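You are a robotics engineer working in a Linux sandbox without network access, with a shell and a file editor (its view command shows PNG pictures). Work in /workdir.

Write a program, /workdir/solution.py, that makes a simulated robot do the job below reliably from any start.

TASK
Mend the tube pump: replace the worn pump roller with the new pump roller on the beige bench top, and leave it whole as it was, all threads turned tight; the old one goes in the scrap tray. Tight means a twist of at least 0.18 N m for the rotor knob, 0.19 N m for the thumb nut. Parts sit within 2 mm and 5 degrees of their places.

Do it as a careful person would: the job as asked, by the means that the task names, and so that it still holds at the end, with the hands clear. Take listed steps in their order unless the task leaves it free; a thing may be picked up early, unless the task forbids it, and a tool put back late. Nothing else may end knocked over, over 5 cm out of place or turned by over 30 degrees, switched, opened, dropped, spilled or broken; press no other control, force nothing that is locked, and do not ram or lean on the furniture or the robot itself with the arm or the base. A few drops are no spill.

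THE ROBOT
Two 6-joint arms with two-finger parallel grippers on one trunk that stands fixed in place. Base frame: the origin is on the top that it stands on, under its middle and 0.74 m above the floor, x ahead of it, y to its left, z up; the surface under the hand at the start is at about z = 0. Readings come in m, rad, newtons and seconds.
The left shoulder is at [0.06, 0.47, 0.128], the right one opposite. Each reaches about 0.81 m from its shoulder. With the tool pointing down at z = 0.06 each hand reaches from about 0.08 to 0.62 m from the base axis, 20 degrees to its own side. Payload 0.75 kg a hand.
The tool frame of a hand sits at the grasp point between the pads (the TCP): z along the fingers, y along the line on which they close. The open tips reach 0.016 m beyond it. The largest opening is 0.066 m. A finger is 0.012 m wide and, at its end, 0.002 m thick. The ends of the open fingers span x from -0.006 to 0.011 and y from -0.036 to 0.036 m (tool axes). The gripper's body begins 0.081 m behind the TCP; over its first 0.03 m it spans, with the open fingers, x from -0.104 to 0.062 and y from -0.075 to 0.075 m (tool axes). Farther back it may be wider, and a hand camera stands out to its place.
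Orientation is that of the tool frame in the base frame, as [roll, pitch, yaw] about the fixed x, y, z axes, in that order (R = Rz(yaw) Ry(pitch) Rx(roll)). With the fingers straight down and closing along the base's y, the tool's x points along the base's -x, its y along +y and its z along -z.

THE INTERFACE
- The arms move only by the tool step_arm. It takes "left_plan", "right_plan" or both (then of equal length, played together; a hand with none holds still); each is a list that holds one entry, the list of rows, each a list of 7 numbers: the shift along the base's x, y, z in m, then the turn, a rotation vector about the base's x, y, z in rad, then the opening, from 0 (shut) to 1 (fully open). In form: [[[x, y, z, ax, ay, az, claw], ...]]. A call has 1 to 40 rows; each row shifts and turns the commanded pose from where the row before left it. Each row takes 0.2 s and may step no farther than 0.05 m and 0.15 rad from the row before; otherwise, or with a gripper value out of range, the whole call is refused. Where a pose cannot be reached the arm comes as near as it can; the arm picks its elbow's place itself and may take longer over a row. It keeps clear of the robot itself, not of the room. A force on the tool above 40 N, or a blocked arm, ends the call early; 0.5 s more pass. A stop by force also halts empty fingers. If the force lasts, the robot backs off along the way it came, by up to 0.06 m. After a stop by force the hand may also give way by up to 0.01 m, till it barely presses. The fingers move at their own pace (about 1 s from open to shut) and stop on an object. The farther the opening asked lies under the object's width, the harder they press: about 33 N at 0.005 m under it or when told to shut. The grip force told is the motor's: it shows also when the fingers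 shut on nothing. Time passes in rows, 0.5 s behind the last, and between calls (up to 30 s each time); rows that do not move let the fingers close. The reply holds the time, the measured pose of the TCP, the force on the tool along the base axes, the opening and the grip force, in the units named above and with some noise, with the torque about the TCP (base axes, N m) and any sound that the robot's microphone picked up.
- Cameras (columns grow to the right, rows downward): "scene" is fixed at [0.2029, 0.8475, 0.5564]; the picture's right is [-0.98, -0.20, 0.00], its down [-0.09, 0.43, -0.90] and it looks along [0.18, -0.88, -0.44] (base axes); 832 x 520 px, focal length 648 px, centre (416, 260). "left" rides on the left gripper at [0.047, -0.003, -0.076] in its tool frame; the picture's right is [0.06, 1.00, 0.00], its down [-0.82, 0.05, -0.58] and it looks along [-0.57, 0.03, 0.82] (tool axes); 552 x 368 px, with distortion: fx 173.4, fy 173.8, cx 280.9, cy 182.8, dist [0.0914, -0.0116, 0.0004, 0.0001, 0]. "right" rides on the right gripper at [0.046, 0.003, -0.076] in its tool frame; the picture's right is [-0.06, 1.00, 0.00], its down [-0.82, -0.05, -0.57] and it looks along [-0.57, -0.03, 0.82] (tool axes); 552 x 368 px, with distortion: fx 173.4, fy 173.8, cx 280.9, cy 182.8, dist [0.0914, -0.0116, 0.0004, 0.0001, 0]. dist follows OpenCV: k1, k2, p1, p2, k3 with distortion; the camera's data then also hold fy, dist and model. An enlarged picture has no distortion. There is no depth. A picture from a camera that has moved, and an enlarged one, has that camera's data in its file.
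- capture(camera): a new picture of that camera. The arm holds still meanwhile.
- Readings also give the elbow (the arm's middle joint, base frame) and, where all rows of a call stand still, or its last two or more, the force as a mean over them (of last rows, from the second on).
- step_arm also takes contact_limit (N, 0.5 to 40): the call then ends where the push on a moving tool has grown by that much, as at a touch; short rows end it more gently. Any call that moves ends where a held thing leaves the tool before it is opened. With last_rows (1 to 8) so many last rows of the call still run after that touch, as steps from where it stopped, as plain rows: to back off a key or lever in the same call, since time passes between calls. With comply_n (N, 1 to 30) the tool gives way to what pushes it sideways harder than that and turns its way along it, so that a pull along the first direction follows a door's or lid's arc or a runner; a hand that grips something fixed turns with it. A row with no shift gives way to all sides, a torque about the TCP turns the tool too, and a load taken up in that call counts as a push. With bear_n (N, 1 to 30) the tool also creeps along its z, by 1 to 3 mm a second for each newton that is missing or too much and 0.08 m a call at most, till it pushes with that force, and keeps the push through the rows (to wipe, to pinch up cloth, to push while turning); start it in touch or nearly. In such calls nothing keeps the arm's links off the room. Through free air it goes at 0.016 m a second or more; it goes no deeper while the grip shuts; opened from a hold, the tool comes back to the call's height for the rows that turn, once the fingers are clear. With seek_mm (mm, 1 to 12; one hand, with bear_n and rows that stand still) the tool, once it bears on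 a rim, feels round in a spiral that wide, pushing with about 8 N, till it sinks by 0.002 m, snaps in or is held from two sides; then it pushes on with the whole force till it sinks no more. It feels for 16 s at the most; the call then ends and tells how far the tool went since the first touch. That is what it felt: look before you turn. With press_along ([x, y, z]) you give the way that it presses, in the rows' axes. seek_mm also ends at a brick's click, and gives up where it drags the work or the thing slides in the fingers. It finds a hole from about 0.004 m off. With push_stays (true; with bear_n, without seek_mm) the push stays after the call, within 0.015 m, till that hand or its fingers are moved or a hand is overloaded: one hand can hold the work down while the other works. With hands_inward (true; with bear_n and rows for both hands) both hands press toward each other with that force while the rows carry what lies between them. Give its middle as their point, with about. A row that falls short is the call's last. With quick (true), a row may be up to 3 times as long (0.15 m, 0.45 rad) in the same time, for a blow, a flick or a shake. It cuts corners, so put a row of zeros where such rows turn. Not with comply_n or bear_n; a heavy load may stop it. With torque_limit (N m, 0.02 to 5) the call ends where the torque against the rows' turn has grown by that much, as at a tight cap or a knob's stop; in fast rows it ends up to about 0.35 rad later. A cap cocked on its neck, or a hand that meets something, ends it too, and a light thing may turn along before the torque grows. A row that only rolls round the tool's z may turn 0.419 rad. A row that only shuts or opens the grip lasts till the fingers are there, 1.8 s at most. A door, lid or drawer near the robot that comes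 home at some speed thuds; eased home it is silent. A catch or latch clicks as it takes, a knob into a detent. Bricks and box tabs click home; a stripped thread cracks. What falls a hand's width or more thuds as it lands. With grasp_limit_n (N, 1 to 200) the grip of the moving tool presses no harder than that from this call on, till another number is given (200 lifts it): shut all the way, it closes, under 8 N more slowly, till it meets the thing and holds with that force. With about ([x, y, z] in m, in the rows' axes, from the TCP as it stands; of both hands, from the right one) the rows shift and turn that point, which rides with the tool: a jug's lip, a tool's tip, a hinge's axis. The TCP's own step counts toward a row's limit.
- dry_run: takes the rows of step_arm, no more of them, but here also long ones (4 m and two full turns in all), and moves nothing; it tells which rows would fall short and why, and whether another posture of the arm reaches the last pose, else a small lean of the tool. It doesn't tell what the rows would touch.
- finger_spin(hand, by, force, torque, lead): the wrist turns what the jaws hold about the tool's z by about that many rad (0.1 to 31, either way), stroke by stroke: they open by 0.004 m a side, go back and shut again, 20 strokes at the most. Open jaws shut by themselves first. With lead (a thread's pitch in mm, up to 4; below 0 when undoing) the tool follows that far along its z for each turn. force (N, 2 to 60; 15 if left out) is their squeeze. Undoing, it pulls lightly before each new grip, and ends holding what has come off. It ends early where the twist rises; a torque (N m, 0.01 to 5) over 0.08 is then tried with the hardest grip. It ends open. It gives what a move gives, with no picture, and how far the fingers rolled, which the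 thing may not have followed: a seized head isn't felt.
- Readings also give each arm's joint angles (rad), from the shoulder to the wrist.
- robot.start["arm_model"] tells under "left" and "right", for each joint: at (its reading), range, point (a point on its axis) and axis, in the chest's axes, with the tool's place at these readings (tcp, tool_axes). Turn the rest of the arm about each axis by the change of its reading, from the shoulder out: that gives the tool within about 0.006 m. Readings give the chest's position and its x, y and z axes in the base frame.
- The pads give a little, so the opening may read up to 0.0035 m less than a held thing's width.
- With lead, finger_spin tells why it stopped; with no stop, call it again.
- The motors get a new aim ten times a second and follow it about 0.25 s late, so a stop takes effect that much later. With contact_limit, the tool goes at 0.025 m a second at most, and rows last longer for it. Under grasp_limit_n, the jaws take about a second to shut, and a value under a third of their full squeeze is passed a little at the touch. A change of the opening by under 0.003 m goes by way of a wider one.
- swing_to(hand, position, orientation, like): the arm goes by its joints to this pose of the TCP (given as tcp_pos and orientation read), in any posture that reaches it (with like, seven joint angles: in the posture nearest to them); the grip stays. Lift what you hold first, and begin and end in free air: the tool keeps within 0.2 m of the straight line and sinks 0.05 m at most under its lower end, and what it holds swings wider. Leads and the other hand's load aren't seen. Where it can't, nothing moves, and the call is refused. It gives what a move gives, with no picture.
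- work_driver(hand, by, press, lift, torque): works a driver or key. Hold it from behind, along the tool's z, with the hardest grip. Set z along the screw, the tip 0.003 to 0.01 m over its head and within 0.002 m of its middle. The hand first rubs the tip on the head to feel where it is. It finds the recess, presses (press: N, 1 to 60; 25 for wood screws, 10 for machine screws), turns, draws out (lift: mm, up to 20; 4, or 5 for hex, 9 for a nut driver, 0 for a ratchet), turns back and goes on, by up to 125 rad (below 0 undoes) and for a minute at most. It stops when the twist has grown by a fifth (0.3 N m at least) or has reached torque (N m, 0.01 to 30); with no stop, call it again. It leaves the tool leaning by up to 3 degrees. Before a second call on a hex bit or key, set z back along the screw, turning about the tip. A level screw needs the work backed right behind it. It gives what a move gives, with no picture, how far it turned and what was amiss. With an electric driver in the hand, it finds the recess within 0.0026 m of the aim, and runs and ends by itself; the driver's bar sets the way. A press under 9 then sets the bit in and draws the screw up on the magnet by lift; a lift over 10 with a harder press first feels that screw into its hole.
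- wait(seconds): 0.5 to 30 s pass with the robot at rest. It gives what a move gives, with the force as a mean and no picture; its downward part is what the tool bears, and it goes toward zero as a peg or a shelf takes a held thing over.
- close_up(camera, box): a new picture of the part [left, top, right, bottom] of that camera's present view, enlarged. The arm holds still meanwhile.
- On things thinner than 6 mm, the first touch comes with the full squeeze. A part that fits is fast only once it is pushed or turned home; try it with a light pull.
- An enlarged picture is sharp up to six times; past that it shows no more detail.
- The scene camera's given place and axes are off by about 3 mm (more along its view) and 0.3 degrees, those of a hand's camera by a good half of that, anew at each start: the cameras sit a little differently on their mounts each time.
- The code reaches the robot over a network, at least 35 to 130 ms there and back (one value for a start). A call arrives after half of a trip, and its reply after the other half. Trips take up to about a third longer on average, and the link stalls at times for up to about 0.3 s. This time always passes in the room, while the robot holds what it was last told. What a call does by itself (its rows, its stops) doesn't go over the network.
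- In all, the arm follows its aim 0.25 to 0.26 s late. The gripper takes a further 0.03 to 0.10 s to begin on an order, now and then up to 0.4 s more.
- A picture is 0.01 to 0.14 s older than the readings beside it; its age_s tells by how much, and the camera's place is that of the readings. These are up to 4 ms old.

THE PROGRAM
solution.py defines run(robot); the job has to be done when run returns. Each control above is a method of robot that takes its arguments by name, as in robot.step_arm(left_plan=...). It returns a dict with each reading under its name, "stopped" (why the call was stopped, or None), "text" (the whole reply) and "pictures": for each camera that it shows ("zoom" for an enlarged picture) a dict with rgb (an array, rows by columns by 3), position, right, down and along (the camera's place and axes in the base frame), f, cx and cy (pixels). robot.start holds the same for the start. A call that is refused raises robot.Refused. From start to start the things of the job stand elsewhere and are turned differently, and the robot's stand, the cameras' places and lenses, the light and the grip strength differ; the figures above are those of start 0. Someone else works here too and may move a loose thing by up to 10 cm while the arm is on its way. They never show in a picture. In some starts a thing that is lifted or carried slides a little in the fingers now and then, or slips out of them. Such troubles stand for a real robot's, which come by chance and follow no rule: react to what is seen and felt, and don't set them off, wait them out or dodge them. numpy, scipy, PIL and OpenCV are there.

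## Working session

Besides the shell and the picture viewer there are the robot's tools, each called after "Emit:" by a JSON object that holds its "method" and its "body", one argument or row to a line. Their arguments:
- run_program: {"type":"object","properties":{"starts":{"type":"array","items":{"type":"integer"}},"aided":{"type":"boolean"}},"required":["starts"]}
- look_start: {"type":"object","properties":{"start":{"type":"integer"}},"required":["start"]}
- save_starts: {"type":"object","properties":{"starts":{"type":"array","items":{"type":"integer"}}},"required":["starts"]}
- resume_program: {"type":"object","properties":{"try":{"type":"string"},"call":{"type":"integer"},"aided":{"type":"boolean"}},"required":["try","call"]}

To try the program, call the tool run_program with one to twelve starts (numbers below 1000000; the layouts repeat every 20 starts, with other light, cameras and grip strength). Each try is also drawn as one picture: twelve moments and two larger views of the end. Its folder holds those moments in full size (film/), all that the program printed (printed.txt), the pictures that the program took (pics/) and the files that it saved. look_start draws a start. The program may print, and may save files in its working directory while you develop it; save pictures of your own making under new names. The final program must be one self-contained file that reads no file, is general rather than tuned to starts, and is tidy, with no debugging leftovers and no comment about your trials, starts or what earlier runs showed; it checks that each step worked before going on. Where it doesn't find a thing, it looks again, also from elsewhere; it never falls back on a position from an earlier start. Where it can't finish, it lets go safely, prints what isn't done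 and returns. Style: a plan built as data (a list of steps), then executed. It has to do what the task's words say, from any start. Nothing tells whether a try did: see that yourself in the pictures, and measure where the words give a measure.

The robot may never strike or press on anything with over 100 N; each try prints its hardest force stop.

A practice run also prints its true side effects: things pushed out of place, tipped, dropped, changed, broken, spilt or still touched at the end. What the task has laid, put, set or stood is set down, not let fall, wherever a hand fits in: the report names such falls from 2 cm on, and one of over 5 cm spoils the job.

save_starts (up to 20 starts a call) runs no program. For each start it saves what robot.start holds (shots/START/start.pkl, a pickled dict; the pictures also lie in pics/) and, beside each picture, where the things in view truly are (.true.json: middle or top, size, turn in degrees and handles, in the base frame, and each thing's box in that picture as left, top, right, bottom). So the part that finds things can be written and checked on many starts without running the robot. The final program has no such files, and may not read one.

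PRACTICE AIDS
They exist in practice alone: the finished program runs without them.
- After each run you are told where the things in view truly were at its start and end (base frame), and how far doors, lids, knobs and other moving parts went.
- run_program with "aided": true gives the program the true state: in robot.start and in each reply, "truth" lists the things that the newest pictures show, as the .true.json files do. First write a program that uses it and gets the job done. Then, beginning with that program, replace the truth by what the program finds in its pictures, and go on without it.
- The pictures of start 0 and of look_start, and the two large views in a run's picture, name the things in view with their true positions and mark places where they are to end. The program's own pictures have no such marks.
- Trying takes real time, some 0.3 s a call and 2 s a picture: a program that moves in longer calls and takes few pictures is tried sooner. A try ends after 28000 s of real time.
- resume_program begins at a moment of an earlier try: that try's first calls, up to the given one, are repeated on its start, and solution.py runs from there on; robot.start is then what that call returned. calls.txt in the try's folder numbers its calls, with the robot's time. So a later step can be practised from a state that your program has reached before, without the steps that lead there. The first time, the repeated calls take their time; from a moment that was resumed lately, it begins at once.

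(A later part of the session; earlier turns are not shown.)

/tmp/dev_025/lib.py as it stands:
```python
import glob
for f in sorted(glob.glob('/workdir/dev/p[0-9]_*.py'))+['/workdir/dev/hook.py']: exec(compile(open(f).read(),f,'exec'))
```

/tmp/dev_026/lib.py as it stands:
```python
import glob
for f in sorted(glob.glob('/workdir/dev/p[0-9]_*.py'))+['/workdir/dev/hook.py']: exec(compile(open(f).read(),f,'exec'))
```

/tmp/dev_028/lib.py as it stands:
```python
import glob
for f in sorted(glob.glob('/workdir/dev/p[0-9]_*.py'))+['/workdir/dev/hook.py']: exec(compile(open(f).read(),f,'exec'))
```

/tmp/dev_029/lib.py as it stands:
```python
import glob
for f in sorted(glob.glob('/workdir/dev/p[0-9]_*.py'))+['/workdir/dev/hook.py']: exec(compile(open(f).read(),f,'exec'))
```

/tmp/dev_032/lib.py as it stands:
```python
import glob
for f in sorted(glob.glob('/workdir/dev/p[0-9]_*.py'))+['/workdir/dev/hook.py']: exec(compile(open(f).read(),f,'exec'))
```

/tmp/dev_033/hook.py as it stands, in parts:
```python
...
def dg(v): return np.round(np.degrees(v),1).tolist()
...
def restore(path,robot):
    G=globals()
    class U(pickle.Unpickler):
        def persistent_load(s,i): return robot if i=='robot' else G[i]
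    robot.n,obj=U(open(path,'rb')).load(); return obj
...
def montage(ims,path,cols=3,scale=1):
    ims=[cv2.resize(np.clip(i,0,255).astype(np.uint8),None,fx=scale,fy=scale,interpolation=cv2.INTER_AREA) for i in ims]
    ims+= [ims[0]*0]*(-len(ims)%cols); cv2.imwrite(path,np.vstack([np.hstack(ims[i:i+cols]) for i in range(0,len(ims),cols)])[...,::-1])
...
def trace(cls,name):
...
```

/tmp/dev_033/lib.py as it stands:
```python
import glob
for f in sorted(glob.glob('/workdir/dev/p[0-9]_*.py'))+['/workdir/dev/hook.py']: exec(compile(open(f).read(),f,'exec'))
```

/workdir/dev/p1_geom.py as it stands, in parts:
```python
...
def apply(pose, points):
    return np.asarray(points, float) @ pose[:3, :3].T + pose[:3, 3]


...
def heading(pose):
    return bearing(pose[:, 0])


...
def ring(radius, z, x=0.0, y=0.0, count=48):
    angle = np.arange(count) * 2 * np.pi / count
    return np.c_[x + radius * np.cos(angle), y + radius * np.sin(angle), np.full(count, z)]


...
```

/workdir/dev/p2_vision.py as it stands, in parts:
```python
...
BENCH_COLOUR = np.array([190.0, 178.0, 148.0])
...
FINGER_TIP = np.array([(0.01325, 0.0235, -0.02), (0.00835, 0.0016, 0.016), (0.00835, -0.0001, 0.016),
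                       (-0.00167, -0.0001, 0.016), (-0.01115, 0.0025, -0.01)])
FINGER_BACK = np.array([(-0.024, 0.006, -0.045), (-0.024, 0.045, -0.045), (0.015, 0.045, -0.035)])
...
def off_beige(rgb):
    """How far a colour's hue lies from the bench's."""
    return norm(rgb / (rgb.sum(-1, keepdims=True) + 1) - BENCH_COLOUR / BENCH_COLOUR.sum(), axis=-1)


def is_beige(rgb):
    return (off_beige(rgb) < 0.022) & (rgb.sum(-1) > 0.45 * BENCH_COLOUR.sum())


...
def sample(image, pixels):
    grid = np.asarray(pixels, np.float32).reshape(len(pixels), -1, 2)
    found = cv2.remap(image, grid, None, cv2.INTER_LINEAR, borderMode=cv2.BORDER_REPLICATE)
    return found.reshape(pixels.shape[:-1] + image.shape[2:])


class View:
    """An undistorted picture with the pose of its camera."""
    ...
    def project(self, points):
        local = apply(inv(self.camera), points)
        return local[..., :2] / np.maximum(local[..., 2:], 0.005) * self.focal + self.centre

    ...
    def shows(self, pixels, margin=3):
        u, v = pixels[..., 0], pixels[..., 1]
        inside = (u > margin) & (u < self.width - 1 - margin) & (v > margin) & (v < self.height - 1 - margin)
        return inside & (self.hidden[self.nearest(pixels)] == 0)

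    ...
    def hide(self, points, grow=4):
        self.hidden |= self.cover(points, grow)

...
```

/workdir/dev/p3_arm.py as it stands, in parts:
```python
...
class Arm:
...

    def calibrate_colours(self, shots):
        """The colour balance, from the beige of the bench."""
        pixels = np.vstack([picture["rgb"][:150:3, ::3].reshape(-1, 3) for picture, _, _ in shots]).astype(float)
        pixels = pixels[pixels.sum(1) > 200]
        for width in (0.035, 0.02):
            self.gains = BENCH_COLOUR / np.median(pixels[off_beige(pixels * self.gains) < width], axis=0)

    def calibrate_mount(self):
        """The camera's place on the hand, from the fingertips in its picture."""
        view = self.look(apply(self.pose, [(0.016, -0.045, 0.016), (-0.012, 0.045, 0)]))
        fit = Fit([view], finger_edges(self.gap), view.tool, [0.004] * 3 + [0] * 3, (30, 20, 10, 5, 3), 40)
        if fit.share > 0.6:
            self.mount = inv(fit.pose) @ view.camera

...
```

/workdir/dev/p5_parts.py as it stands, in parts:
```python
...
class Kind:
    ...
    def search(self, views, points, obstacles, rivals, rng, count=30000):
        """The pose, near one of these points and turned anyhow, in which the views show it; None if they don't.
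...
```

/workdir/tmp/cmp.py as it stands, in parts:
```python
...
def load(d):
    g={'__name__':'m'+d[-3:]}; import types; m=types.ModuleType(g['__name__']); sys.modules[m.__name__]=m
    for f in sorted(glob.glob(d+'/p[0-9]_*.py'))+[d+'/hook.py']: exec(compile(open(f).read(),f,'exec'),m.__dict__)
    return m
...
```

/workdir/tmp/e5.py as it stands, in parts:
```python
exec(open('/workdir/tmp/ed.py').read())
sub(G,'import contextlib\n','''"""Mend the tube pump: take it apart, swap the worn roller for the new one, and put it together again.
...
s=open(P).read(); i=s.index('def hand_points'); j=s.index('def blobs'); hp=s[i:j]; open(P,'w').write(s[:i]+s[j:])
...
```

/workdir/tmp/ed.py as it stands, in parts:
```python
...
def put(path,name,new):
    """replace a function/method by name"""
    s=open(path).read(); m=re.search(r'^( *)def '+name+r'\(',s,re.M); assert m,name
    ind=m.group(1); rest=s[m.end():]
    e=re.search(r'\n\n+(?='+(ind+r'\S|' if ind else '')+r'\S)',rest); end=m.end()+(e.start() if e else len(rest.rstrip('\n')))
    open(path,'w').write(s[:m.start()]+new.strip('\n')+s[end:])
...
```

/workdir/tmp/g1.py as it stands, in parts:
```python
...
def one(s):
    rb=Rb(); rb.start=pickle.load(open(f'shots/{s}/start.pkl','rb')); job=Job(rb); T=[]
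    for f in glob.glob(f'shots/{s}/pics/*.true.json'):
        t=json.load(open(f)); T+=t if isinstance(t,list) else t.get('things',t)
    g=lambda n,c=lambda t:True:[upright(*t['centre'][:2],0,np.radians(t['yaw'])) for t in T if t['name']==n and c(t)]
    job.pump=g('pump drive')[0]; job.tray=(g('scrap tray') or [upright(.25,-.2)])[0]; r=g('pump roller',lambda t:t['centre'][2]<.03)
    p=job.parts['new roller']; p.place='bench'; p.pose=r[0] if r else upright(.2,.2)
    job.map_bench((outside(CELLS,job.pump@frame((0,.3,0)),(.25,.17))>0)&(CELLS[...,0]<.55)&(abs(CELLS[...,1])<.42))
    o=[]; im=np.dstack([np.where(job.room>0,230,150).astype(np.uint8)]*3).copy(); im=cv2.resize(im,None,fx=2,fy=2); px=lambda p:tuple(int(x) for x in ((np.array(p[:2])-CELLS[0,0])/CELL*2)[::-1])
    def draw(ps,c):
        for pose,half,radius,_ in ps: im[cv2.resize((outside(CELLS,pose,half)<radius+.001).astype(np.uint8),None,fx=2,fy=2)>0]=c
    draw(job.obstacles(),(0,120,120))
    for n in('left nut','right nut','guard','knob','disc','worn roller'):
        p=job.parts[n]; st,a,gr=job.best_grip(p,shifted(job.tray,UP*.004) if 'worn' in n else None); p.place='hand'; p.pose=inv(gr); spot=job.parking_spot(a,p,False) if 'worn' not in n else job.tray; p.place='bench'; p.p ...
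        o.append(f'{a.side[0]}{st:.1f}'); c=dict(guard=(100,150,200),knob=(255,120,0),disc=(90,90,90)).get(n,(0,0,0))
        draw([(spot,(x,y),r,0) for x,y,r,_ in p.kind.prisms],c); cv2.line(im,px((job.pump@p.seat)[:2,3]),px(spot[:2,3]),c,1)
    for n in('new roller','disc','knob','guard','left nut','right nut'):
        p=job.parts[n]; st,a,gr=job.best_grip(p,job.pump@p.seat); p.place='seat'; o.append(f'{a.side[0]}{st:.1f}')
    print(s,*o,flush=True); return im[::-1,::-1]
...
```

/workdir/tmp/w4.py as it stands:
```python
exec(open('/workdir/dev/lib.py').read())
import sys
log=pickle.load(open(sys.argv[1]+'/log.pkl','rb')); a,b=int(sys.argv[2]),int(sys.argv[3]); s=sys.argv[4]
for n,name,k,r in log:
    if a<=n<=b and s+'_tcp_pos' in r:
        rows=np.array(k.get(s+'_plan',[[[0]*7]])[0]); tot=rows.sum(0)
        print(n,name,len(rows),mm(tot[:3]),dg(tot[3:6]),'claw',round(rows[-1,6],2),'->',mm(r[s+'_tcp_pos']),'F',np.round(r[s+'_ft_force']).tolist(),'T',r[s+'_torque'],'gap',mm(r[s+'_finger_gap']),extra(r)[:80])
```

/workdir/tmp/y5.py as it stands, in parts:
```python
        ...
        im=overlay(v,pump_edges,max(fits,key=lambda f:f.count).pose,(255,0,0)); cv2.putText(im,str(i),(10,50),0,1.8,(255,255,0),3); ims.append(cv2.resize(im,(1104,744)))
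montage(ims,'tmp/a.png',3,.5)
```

```bash
cd /workdir; cat > tmp/e6.py <<'E'
exec(open('/workdir/tmp/ed.py').read())
put(A,'calibrate_colours','''
    def calibrate_colours(self, shots):
        """The colour balance, from the beige of the bench, which takes up most of the ground round the arm's foot."""
        self.gains = np.ones(3)
        ground = np.vstack([ring(radius, 0, 0.15, self.sign * 0.2, 200) for radius in (0.05, 0.1, 0.15)])
        views = [self.develop(shot) for shot in shots]
        near = np.vstack([sample(view.rgb, view.project(ground))[view.shows(view.project(ground))] for view in views])
        self.gains = BENCH_COLOUR / np.median(near, axis=0)
        pixels = np.vstack([view.rgb[:150:3, ::3].reshape(-1, 3) for view in views])
        pixels = pixels[pixels @ self.gains > 0.45 * BENCH_COLOUR.sum()]
        for width in (0.03, 0.02):
            self.gains = BENCH_COLOUR / np.median(pixels[off_beige(pixels * self.gains) < width], axis=0)
''')
E
python3 tmp/e6.py; cat > tmp/y6.py <<'E'
exec(open('/workdir/dev/lib.py').read())
import glob
class Fake(Arm):
    def __init__(s,sign): s.sign=sign
    def develop(s,v): 
        w=copy.copy(v); w.rgb=v.raw*s.gains.astype(np.float32); return w
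for run in sorted(glob.glob('runs/03[234]_*')+glob.glob('runs/026_*')):
    D=pickle.load(open(run+'/views.pkl','rb'))[:14]; F=sorted(glob.glob(run+'/pics/*_zoom.png'),key=lambda f:int(os.path.basename(f).split('_')[0]))
    out=[]
    for sign,idx,k in ((-1,range(1,5),12),(1,range(6,10),10)):
        vs=[]
        for i in idx:
            d=D[i]; v=View(dict(rgb=cv2.imread(F[i])[...,::-1],f=d['f'],cx=d['centre'][0]+.5,cy=d['centre'][1]+.5),d['camera'],np.ones(3)); v.raw=v.rgb
            for side in (-1,1): v.hide(apply(d['tool'],(np.vstack([FINGER_TIP,FINGER_BACK])+(0,d['gap']/2,0))*(1,side,1)))
            vs.append(v)
        a=Fake(sign); a.calibrate_colours(vs); r=a.gains/D[k]['gains']
        out.append(f'{a.gains.round(2)} off {off_beige(BENCH_COLOUR/a.gains):.3f} {"same" if abs(r-1).max()<.015 else r.round(2)}')
    print(run[5:],*out,sep=' | ')
E
python3 tmp/y6.py
```

```text
026_start100 | [1.24 1.32 1.33] off 0.019 same | [0.93 1.01 1.03] off 0.026 same
026_start101 | [1.03 1.12 1.14] off 0.027 same | [1.05 1.12 1.13] off 0.020 same
026_start102 | [1.1  1.12 1.11] off 0.005 same | [0.97 0.97 0.97] off 0.001 same
026_start103 | [0.95 1.   0.99] off 0.014 same | [0.92 0.93 0.91] off 0.006 same
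026_start104 | [0.95 0.97 0.97] off 0.005 same | [0.91 0.92 0.91] off 0.004 same
026_start105 | [0.96 0.97 0.92] off 0.012 same | [1.   1.   0.95] off 0.013 same
026_start106 | [1.07 1.07 1.07] off 0.002 same | [1.05 1.07 1.04] off 0.005 same
026_start107 | [0.93 0.95 0.92] off 0.007 same | [0.75 0.76 0.75] off 0.005 same
026_start108 | [0.76 0.79 0.81] off 0.017 same | [0.92 0.93 0.95] off 0.008 same
026_start109 | [0.93 0.96 0.96] off 0.009 same | [0.92 0.97 0.99] off 0.018 same
026_start110 | [1.01 1.05 1.06] off 0.013 same | [0.91 0.94 0.96] off 0.012 same
026_start111 | [0.95 0.94 0.92] off 0.007 same | [1.01 1.05 1.06] off 0.013 same
032_start260 | [1.12 1.11 1.04] off 0.018 same | [1.06 1.03 0.98] off 0.018 same
032_start261 | [0.99 1.09 1.13] off 0.031 same | [0.85 0.92 0.94] off 0.025 same
032_start262 | [1.09 1.1  1.08] off 0.004 same | [0.96 0.93 0.89] off 0.018 same
032_start263 | [1.06 1.08 1.03] off 0.009 same | [1.03 1.03 0.97] off 0.015 same
032_start264 | [1.04 1.09 1.09] off 0.013 same | [0.98 0.99 0.98] off 0.004 same
032_start265 | [1.05 0.99 0.95] off 0.024 same | [1.18 1.19 1.09] off 0.021 same
032_start267 | [0.82 0.81 0.79] off 0.008 same | [0.88 0.93 0.94] off 0.017 same
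032_start268 | [1.11 1.15 1.17] off 0.013 same | [1.13 1.16 1.21] off 0.016 same
032_start269 | [1.03 1.03 1.01] off 0.006 same | [0.99 1.02 0.99] off 0.007 same
032_start272 | [1.07 1.11 1.18] off 0.023 same | [0.92 0.93 0.95] off 0.009 same
032_start274 | [0.99 1.03 1.05] off 0.013 same | [1.1  1.17 1.18] off 0.018 same
032_start277 | [0.95 0.96 0.95] off 0.003 same | [0.98 0.98 0.97] off 0.003 same
033_start312 | [1.01 1.03 1.03] off 0.006 same | [0.98 1.01 1.03] off 0.012 same
033_start313 | [1.02 1.03 1.02] off 0.005 same | [0.91 0.95 0.95] off 0.010 same
033_start314 | [1.06 1.05 1.03] off 0.006 same | [1.14 1.11 1.05] off 0.020 same
033_start315 | [0.95 0.98 0.98] off 0.011 same | [0.82 0.88 0.9 ] off 0.022 same
033_start316 | [0.99 1.04 1.1 ] off 0.024 same | [0.91 0.96 0.99] off 0.021 same
033_start317 | [0.9  0.95 0.92] off 0.011 same | [1.1  1.13 1.12] off 0.005 same
033_start318 | [1.06 1.06 1.06] off 0.002 same | [1.04 1.05 1.08] off 0.009 same
033_start319 | [1.11 1.15 1.13] off 0.008 same | [1.11 1.13 1.11] off 0.004 same
033_start321 | [1.06 1.05 0.97] off 0.021 same | [1.14 1.09 1.02] off 0.026 same
033_start325 | [1.14 1.2  1.24] off 0.019 same | [1.04 1.1  1.14] off 0.022 same
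033_start326 | [0.95 0.96 0.95] off 0.004 same | [0.98 1.02 1.02] off 0.010 same
033_start330 | [1.17 1.16 1.13] off 0.009 same | [1.12 1.1  1.05] off 0.016 same
034_start340 | [1.08 1.05 1.01] off 0.015 same | [1.08 1.11 1.1 ] off 0.007 same
034_start341 | [0.93 0.95 0.9 ] off 0.011 same | [0.93 0.95 0.93] off 0.007 same
034_start342 | [1.12 1.13 1.13] off 0.003 same | [1.28 1.1  1.02] off 0.055 [0.74 0.6  0.59]
034_start343 | [0.96 0.96 0.92] off 0.009 same | [0.97 0.98 0.93] off 0.012 same
034_start344 | [1.02 1.01 0.99] off 0.007 same | [0.95 0.95 0.94] off 0.003 same
034_start345 | [0.88 0.97 0.99] off 0.029 same | [0.91 0.91 0.88] off 0.010 same
034_start346 | [0.95 1.03 1.06] off 0.027 same | [0.95 0.98 1.02] off 0.018 same
034_start347 | [1.04 1.09 1.15] off 0.021 same | [1.18 1.17 1.21] off 0.008 same
034_start348 | [1.08 1.04 0.98] off 0.022 same | [1.02 1.01 0.96] off 0.014 same
034_start349 | [0.97 0.99 0.99] off 0.004 same | [0.91 0.89 0.88] off 0.009 same
034_start350 | [0.95 1.02 1.06] off 0.029 same | [0.86 0.93 0.96] off 0.026 same
034_start358 | [1.13 1.13 1.09] off 0.010 same | [1.07 1.07 1.03] off 0.008 same
```

Emit:
{"method": "save_starts", "body": {
  "starts": [420,421,422,423,424,425,426,427,428,429,430,431,432,433,434,435,436,437,438,439]
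}}

```text
shots/420: start.pkl, pics/000_scene.true.json, pics/000_right.true.json, pics/000_left.true.json
shots/421: start.pkl, pics/000_scene.true.json, pics/000_right.true.json, pics/000_left.true.json
shots/422: start.pkl, pics/000_scene.true.json, pics/000_right.true.json, pics/000_left.true.json
shots/423: start.pkl, pics/000_scene.true.json, pics/000_right.true.json, pics/000_left.true.json
shots/424: start.pkl, pics/000_scene.true.json, pics/000_right.true.json, pics/000_left.true.json
shots/425: start.pkl, pics/000_scene.true.json, pics/000_right.true.json, pics/000_left.true.json
shots/426: start.pkl, pics/000_scene.true.json, pics/000_right.true.json, pics/000_left.true.json
shots/427: start.pkl, pics/000_scene.true.json, pics/000_right.true.json, pics/000_left.true.json
shots/428: start.pkl, pics/000_scene.true.json, pics/000_right.true.json, pics/000_left.true.json
shots/429: start.pkl, pics/000_scene.true.json, pics/000_right.true.json, pics/000_left.true.json
shots/430: start.pkl, pics/000_scene.true.json, pics/000_right.true.json, pics/000_left.true.json
shots/431: start.pkl, pics/000_scene.true.json, pics/000_right.true.json, pics/000_left.true.json
shots/432: start.pkl, pics/000_scene.true.json, pics/000_right.true.json, pics/000_left.true.json
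shots/433: start.pkl, pics/000_scene.true.json, pics/000_right.true.json, pics/000_left.true.json
shots/434: start.pkl, pics/000_scene.true.json, pics/000_right.true.json, pics/000_left.true.json
shots/435: start.pkl, pics/000_scene.true.json, pics/000_right.true.json, pics/000_left.true.json
shots/436: start.pkl, pics/000_scene.true.json, pics/000_right.true.json, pics/000_left.true.json
shots/437: start.pkl, pics/000_scene.true.json, pics/000_right.true.json, pics/000_left.true.json
shots/438: start.pkl, pics/000_scene.true.json, pics/000_right.true.json, pics/000_left.true.json
shots/439: start.pkl, pics/000_scene.true.json, pics/000_right.true.json, pics/000_left.true.json
```

Emit:
{"method": "save_starts", "body": {
  "starts": [440,441,442,443,444,445,446,447,448,449,450,451,452,453,454,455,456,457,458,459]
}}

```text
shots/440: start.pkl, pics/000_scene.true.json, pics/000_right.true.json, pics/000_left.true.json
shots/441: start.pkl, pics/000_scene.true.json, pics/000_right.true.json, pics/000_left.true.json
shots/442: start.pkl, pics/000_scene.true.json, pics/000_right.true.json, pics/000_left.true.json
shots/443: start.pkl, pics/000_scene.true.json, pics/000_right.true.json, pics/000_left.true.json
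shots/444: start.pkl, pics/000_scene.true.json, pics/000_right.true.json, pics/000_left.true.json
shots/445: start.pkl, pics/000_scene.true.json, pics/000_right.true.json, pics/000_left.true.json
shots/446: start.pkl, pics/000_scene.true.json, pics/000_right.true.json, pics/000_left.true.json
shots/447: start.pkl, pics/000_scene.true.json, pics/000_right.true.json, pics/000_left.true.json
shots/448: start.pkl, pics/000_scene.true.json, pics/000_right.true.json, pics/000_left.true.json
shots/449: start.pkl, pics/000_scene.true.json, pics/000_right.true.json, pics/000_left.true.json
shots/450: start.pkl, pics/000_scene.true.json, pics/000_right.true.json, pics/000_left.true.json
shots/451: start.pkl, pics/000_scene.true.json, pics/000_right.true.json, pics/000_left.true.json
shots/452: start.pkl, pics/000_scene.true.json, pics/000_right.true.json, pics/000_left.true.json
shots/453: start.pkl, pics/000_scene.true.json, pics/000_right.true.json, pics/000_left.true.json
shots/454: start.pkl, pics/000_scene.true.json, pics/000_right.true.json, pics/000_left.true.json
shots/455: start.pkl, pics/000_scene.true.json, pics/000_right.true.json, pics/000_left.true.json
shots/456: start.pkl, pics/000_scene.true.json, pics/000_right.true.json, pics/000_left.true.json
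shots/457: start.pkl, pics/000_scene.true.json, pics/000_right.true.json, pics/000_left.true.json
shots/458: start.pkl, pics/000_scene.true.json, pics/000_right.true.json, pics/000_left.true.json
shots/459: start.pkl, pics/000_scene.true.json, pics/000_right.true.json, pics/000_left.true.json
```

Emit:
{"method": "save_starts", "body": {
  "starts": [460,461,462,463,464,465,466,467,468,469,470,471,472,473,474,475,476,477,478,479]
}}

```text
shots/460: start.pkl, pics/000_scene.true.json, pics/000_right.true.json, pics/000_left.true.json
shots/461: start.pkl, pics/000_scene.true.json, pics/000_right.true.json, pics/000_left.true.json
shots/462: start.pkl, pics/000_scene.true.json, pics/000_right.true.json, pics/000_left.true.json
shots/463: start.pkl, pics/000_scene.true.json, pics/000_right.true.json, pics/000_left.true.json
shots/464: start.pkl, pics/000_scene.true.json, pics/000_right.true.json, pics/000_left.true.json
shots/465: start.pkl, pics/000_scene.true.json, pics/000_right.true.json, pics/000_left.true.json
shots/466: start.pkl, pics/000_scene.true.json, pics/000_right.true.json, pics/000_left.true.json
shots/467: start.pkl, pics/000_scene.true.json, pics/000_right.true.json, pics/000_left.true.json
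shots/468: start.pkl, pics/000_scene.true.json, pics/000_right.true.json, pics/000_left.true.json
shots/469: start.pkl, pics/000_scene.true.json, pics/000_right.true.json, pics/000_left.true.json
shots/470: start.pkl, pics/000_scene.true.json, pics/000_right.true.json, pics/000_left.true.json
shots/471: start.pkl, pics/000_scene.true.json, pics/000_right.true.json, pics/000_left.true.json
shots/472: start.pkl, pics/000_scene.true.json, pics/000_right.true.json, pics/000_left.true.json
shots/473: start.pkl, pics/000_scene.true.json, pics/000_right.true.json, pics/000_left.true.json
shots/474: start.pkl, pics/000_scene.true.json, pics/000_right.true.json, pics/000_left.true.json
shots/475: start.pkl, pics/000_scene.true.json, pics/000_right.true.json, pics/000_left.true.json
shots/476: start.pkl, pics/000_scene.true.json, pics/000_right.true.json, pics/000_left.true.json
shots/477: start.pkl, pics/000_scene.true.json, pics/000_right.true.json, pics/000_left.true.json
shots/478: start.pkl, pics/000_scene.true.json, pics/000_right.true.json, pics/000_left.true.json
shots/479: start.pkl, pics/000_scene.true.json, pics/000_right.true.json, pics/000_left.true.json
```

Emit:
{"method": "save_starts", "body": {
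  "starts": [480,481,482,483,484,485,486,487,488,489,490,491,492,493,494,495,496,497,498,499]
}}

```text
shots/480: start.pkl, pics/000_scene.true.json, pics/000_right.true.json, pics/000_left.true.json
shots/481: start.pkl, pics/000_scene.true.json, pics/000_right.true.json, pics/000_left.true.json
shots/482: start.pkl, pics/000_scene.true.json, pics/000_right.true.json, pics/000_left.true.json
shots/483: start.pkl, pics/000_scene.true.json, pics/000_right.true.json, pics/000_left.true.json
shots/484: start.pkl, pics/000_scene.true.json, pics/000_right.true.json, pics/000_left.true.json
shots/485: start.pkl, pics/000_scene.true.json, pics/000_right.true.json, pics/000_left.true.json
shots/486: start.pkl, pics/000_scene.true.json, pics/000_right.true.json, pics/000_left.true.json
shots/487: start.pkl, pics/000_scene.true.json, pics/000_right.true.json, pics/000_left.true.json
shots/488: start.pkl, pics/000_scene.true.json, pics/000_right.true.json, pics/000_left.true.json
shots/489: start.pkl, pics/000_scene.true.json, pics/000_right.true.json, pics/000_left.true.json
shots/490: start.pkl, pics/000_scene.true.json, pics/000_right.true.json, pics/000_left.true.json
shots/491: start.pkl, pics/000_scene.true.json, pics/000_right.true.json, pics/000_left.true.json
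shots/492: start.pkl, pics/000_scene.true.json, pics/000_right.true.json, pics/000_left.true.json
shots/493: start.pkl, pics/000_scene.true.json, pics/000_right.true.json, pics/000_left.true.json
shots/494: start.pkl, pics/000_scene.true.json, pics/000_right.true.json, pics/000_left.true.json
shots/495: start.pkl, pics/000_scene.true.json, pics/000_right.true.json, pics/000_left.true.json
shots/496: start.pkl, pics/000_scene.true.json, pics/000_right.true.json, pics/000_left.true.json
shots/497: start.pkl, pics/000_scene.true.json, pics/000_right.true.json, pics/000_left.true.json
shots/498: start.pkl, pics/000_scene.true.json, pics/000_right.true.json, pics/000_left.true.json
shots/499: start.pkl, pics/000_scene.true.json, pics/000_right.true.json, pics/000_left.true.json
```

Emit:
{"method": "save_starts", "body": {
  "starts": [500,501,502,503,504,505,506,507,508,509,510,511,512,513,514,515,516,517,518,519]
}}

```text
shots/500: start.pkl, pics/000_scene.true.json, pics/000_right.true.json, pics/000_left.true.json
shots/501: start.pkl, pics/000_scene.true.json, pics/000_right.true.json, pics/000_left.true.json
shots/502: start.pkl, pics/000_scene.true.json, pics/000_right.true.json, pics/000_left.true.json
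shots/503: start.pkl, pics/000_scene.true.json, pics/000_right.true.json, pics/000_left.true.json
shots/504: start.pkl, pics/000_scene.true.json, pics/000_right.true.json, pics/000_left.true.json
shots/505: start.pkl, pics/000_scene.true.json, pics/000_right.true.json, pics/000_left.true.json
shots/506: start.pkl, pics/000_scene.true.json, pics/000_right.true.json, pics/000_left.true.json
shots/507: start.pkl, pics/000_scene.true.json, pics/000_right.true.json, pics/000_left.true.json
shots/508: start.pkl, pics/000_scene.true.json, pics/000_right.true.json, pics/000_left.true.json
shots/509: start.pkl, pics/000_scene.true.json, pics/000_right.true.json, pics/000_left.true.json
shots/510: start.pkl, pics/000_scene.true.json, pics/000_right.true.json, pics/000_left.true.json
shots/511: start.pkl, pics/000_scene.true.json, pics/000_right.true.json, pics/000_left.true.json
shots/512: start.pkl, pics/000_scene.true.json, pics/000_right.true.json, pics/000_left.true.json
shots/513: start.pkl, pics/000_scene.true.json, pics/000_right.true.json, pics/000_left.true.json
shots/514: start.pkl, pics/000_scene.true.json, pics/000_right.true.json, pics/000_left.true.json
shots/515: start.pkl, pics/000_scene.true.json, pics/000_right.true.json, pics/000_left.true.json
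shots/516: start.pkl, pics/000_scene.true.json, pics/000_right.true.json, pics/000_left.true.json
shots/517: start.pkl, pics/000_scene.true.json, pics/000_right.true.json, pics/000_left.true.json
shots/518: start.pkl, pics/000_scene.true.json, pics/000_right.true.json, pics/000_left.true.json
shots/519: start.pkl, pics/000_scene.true.json, pics/000_right.true.json, pics/000_left.true.json
```

```bash
cd /workdir; for s in 347 346 350 345; do echo "--- $s"; python3 - $s <<'E'
import re,sys
L=open(f'/workdir/runs/034_start{sys.argv[1]}/trace.txt').read().split('\n'); step=''; last=''
for i,l in enumerate(L):
    if l.startswith('====='): step=l
    if l.startswith('LOOSE'): last=l[:22]
    m=re.search(r'fit_pump [\d.]+/\d+ moved (\[.*?\]) (\[.*?\])',l)
    if m and (abs(eval(m[2])[2])>1.5): print(step,'|',last,'|',l.strip(),'| before:',L[i-1].strip()[:90])
E
done
```

```text
--- 347
--- 346
--- 350
===== take_off knob | LOOSE was knob [-0.01, | v52 fit_pump 0.70/183 moved [-4.6, 4.3, -0.1] [-0.1, 0.0, 4.0] | before: turn left -5.70 True turns 1.08 twist -0.02 at [-4.9, 4.6, 9.9] F[0.0, 3.0, -0.0] gap 26.0
--- 345
```

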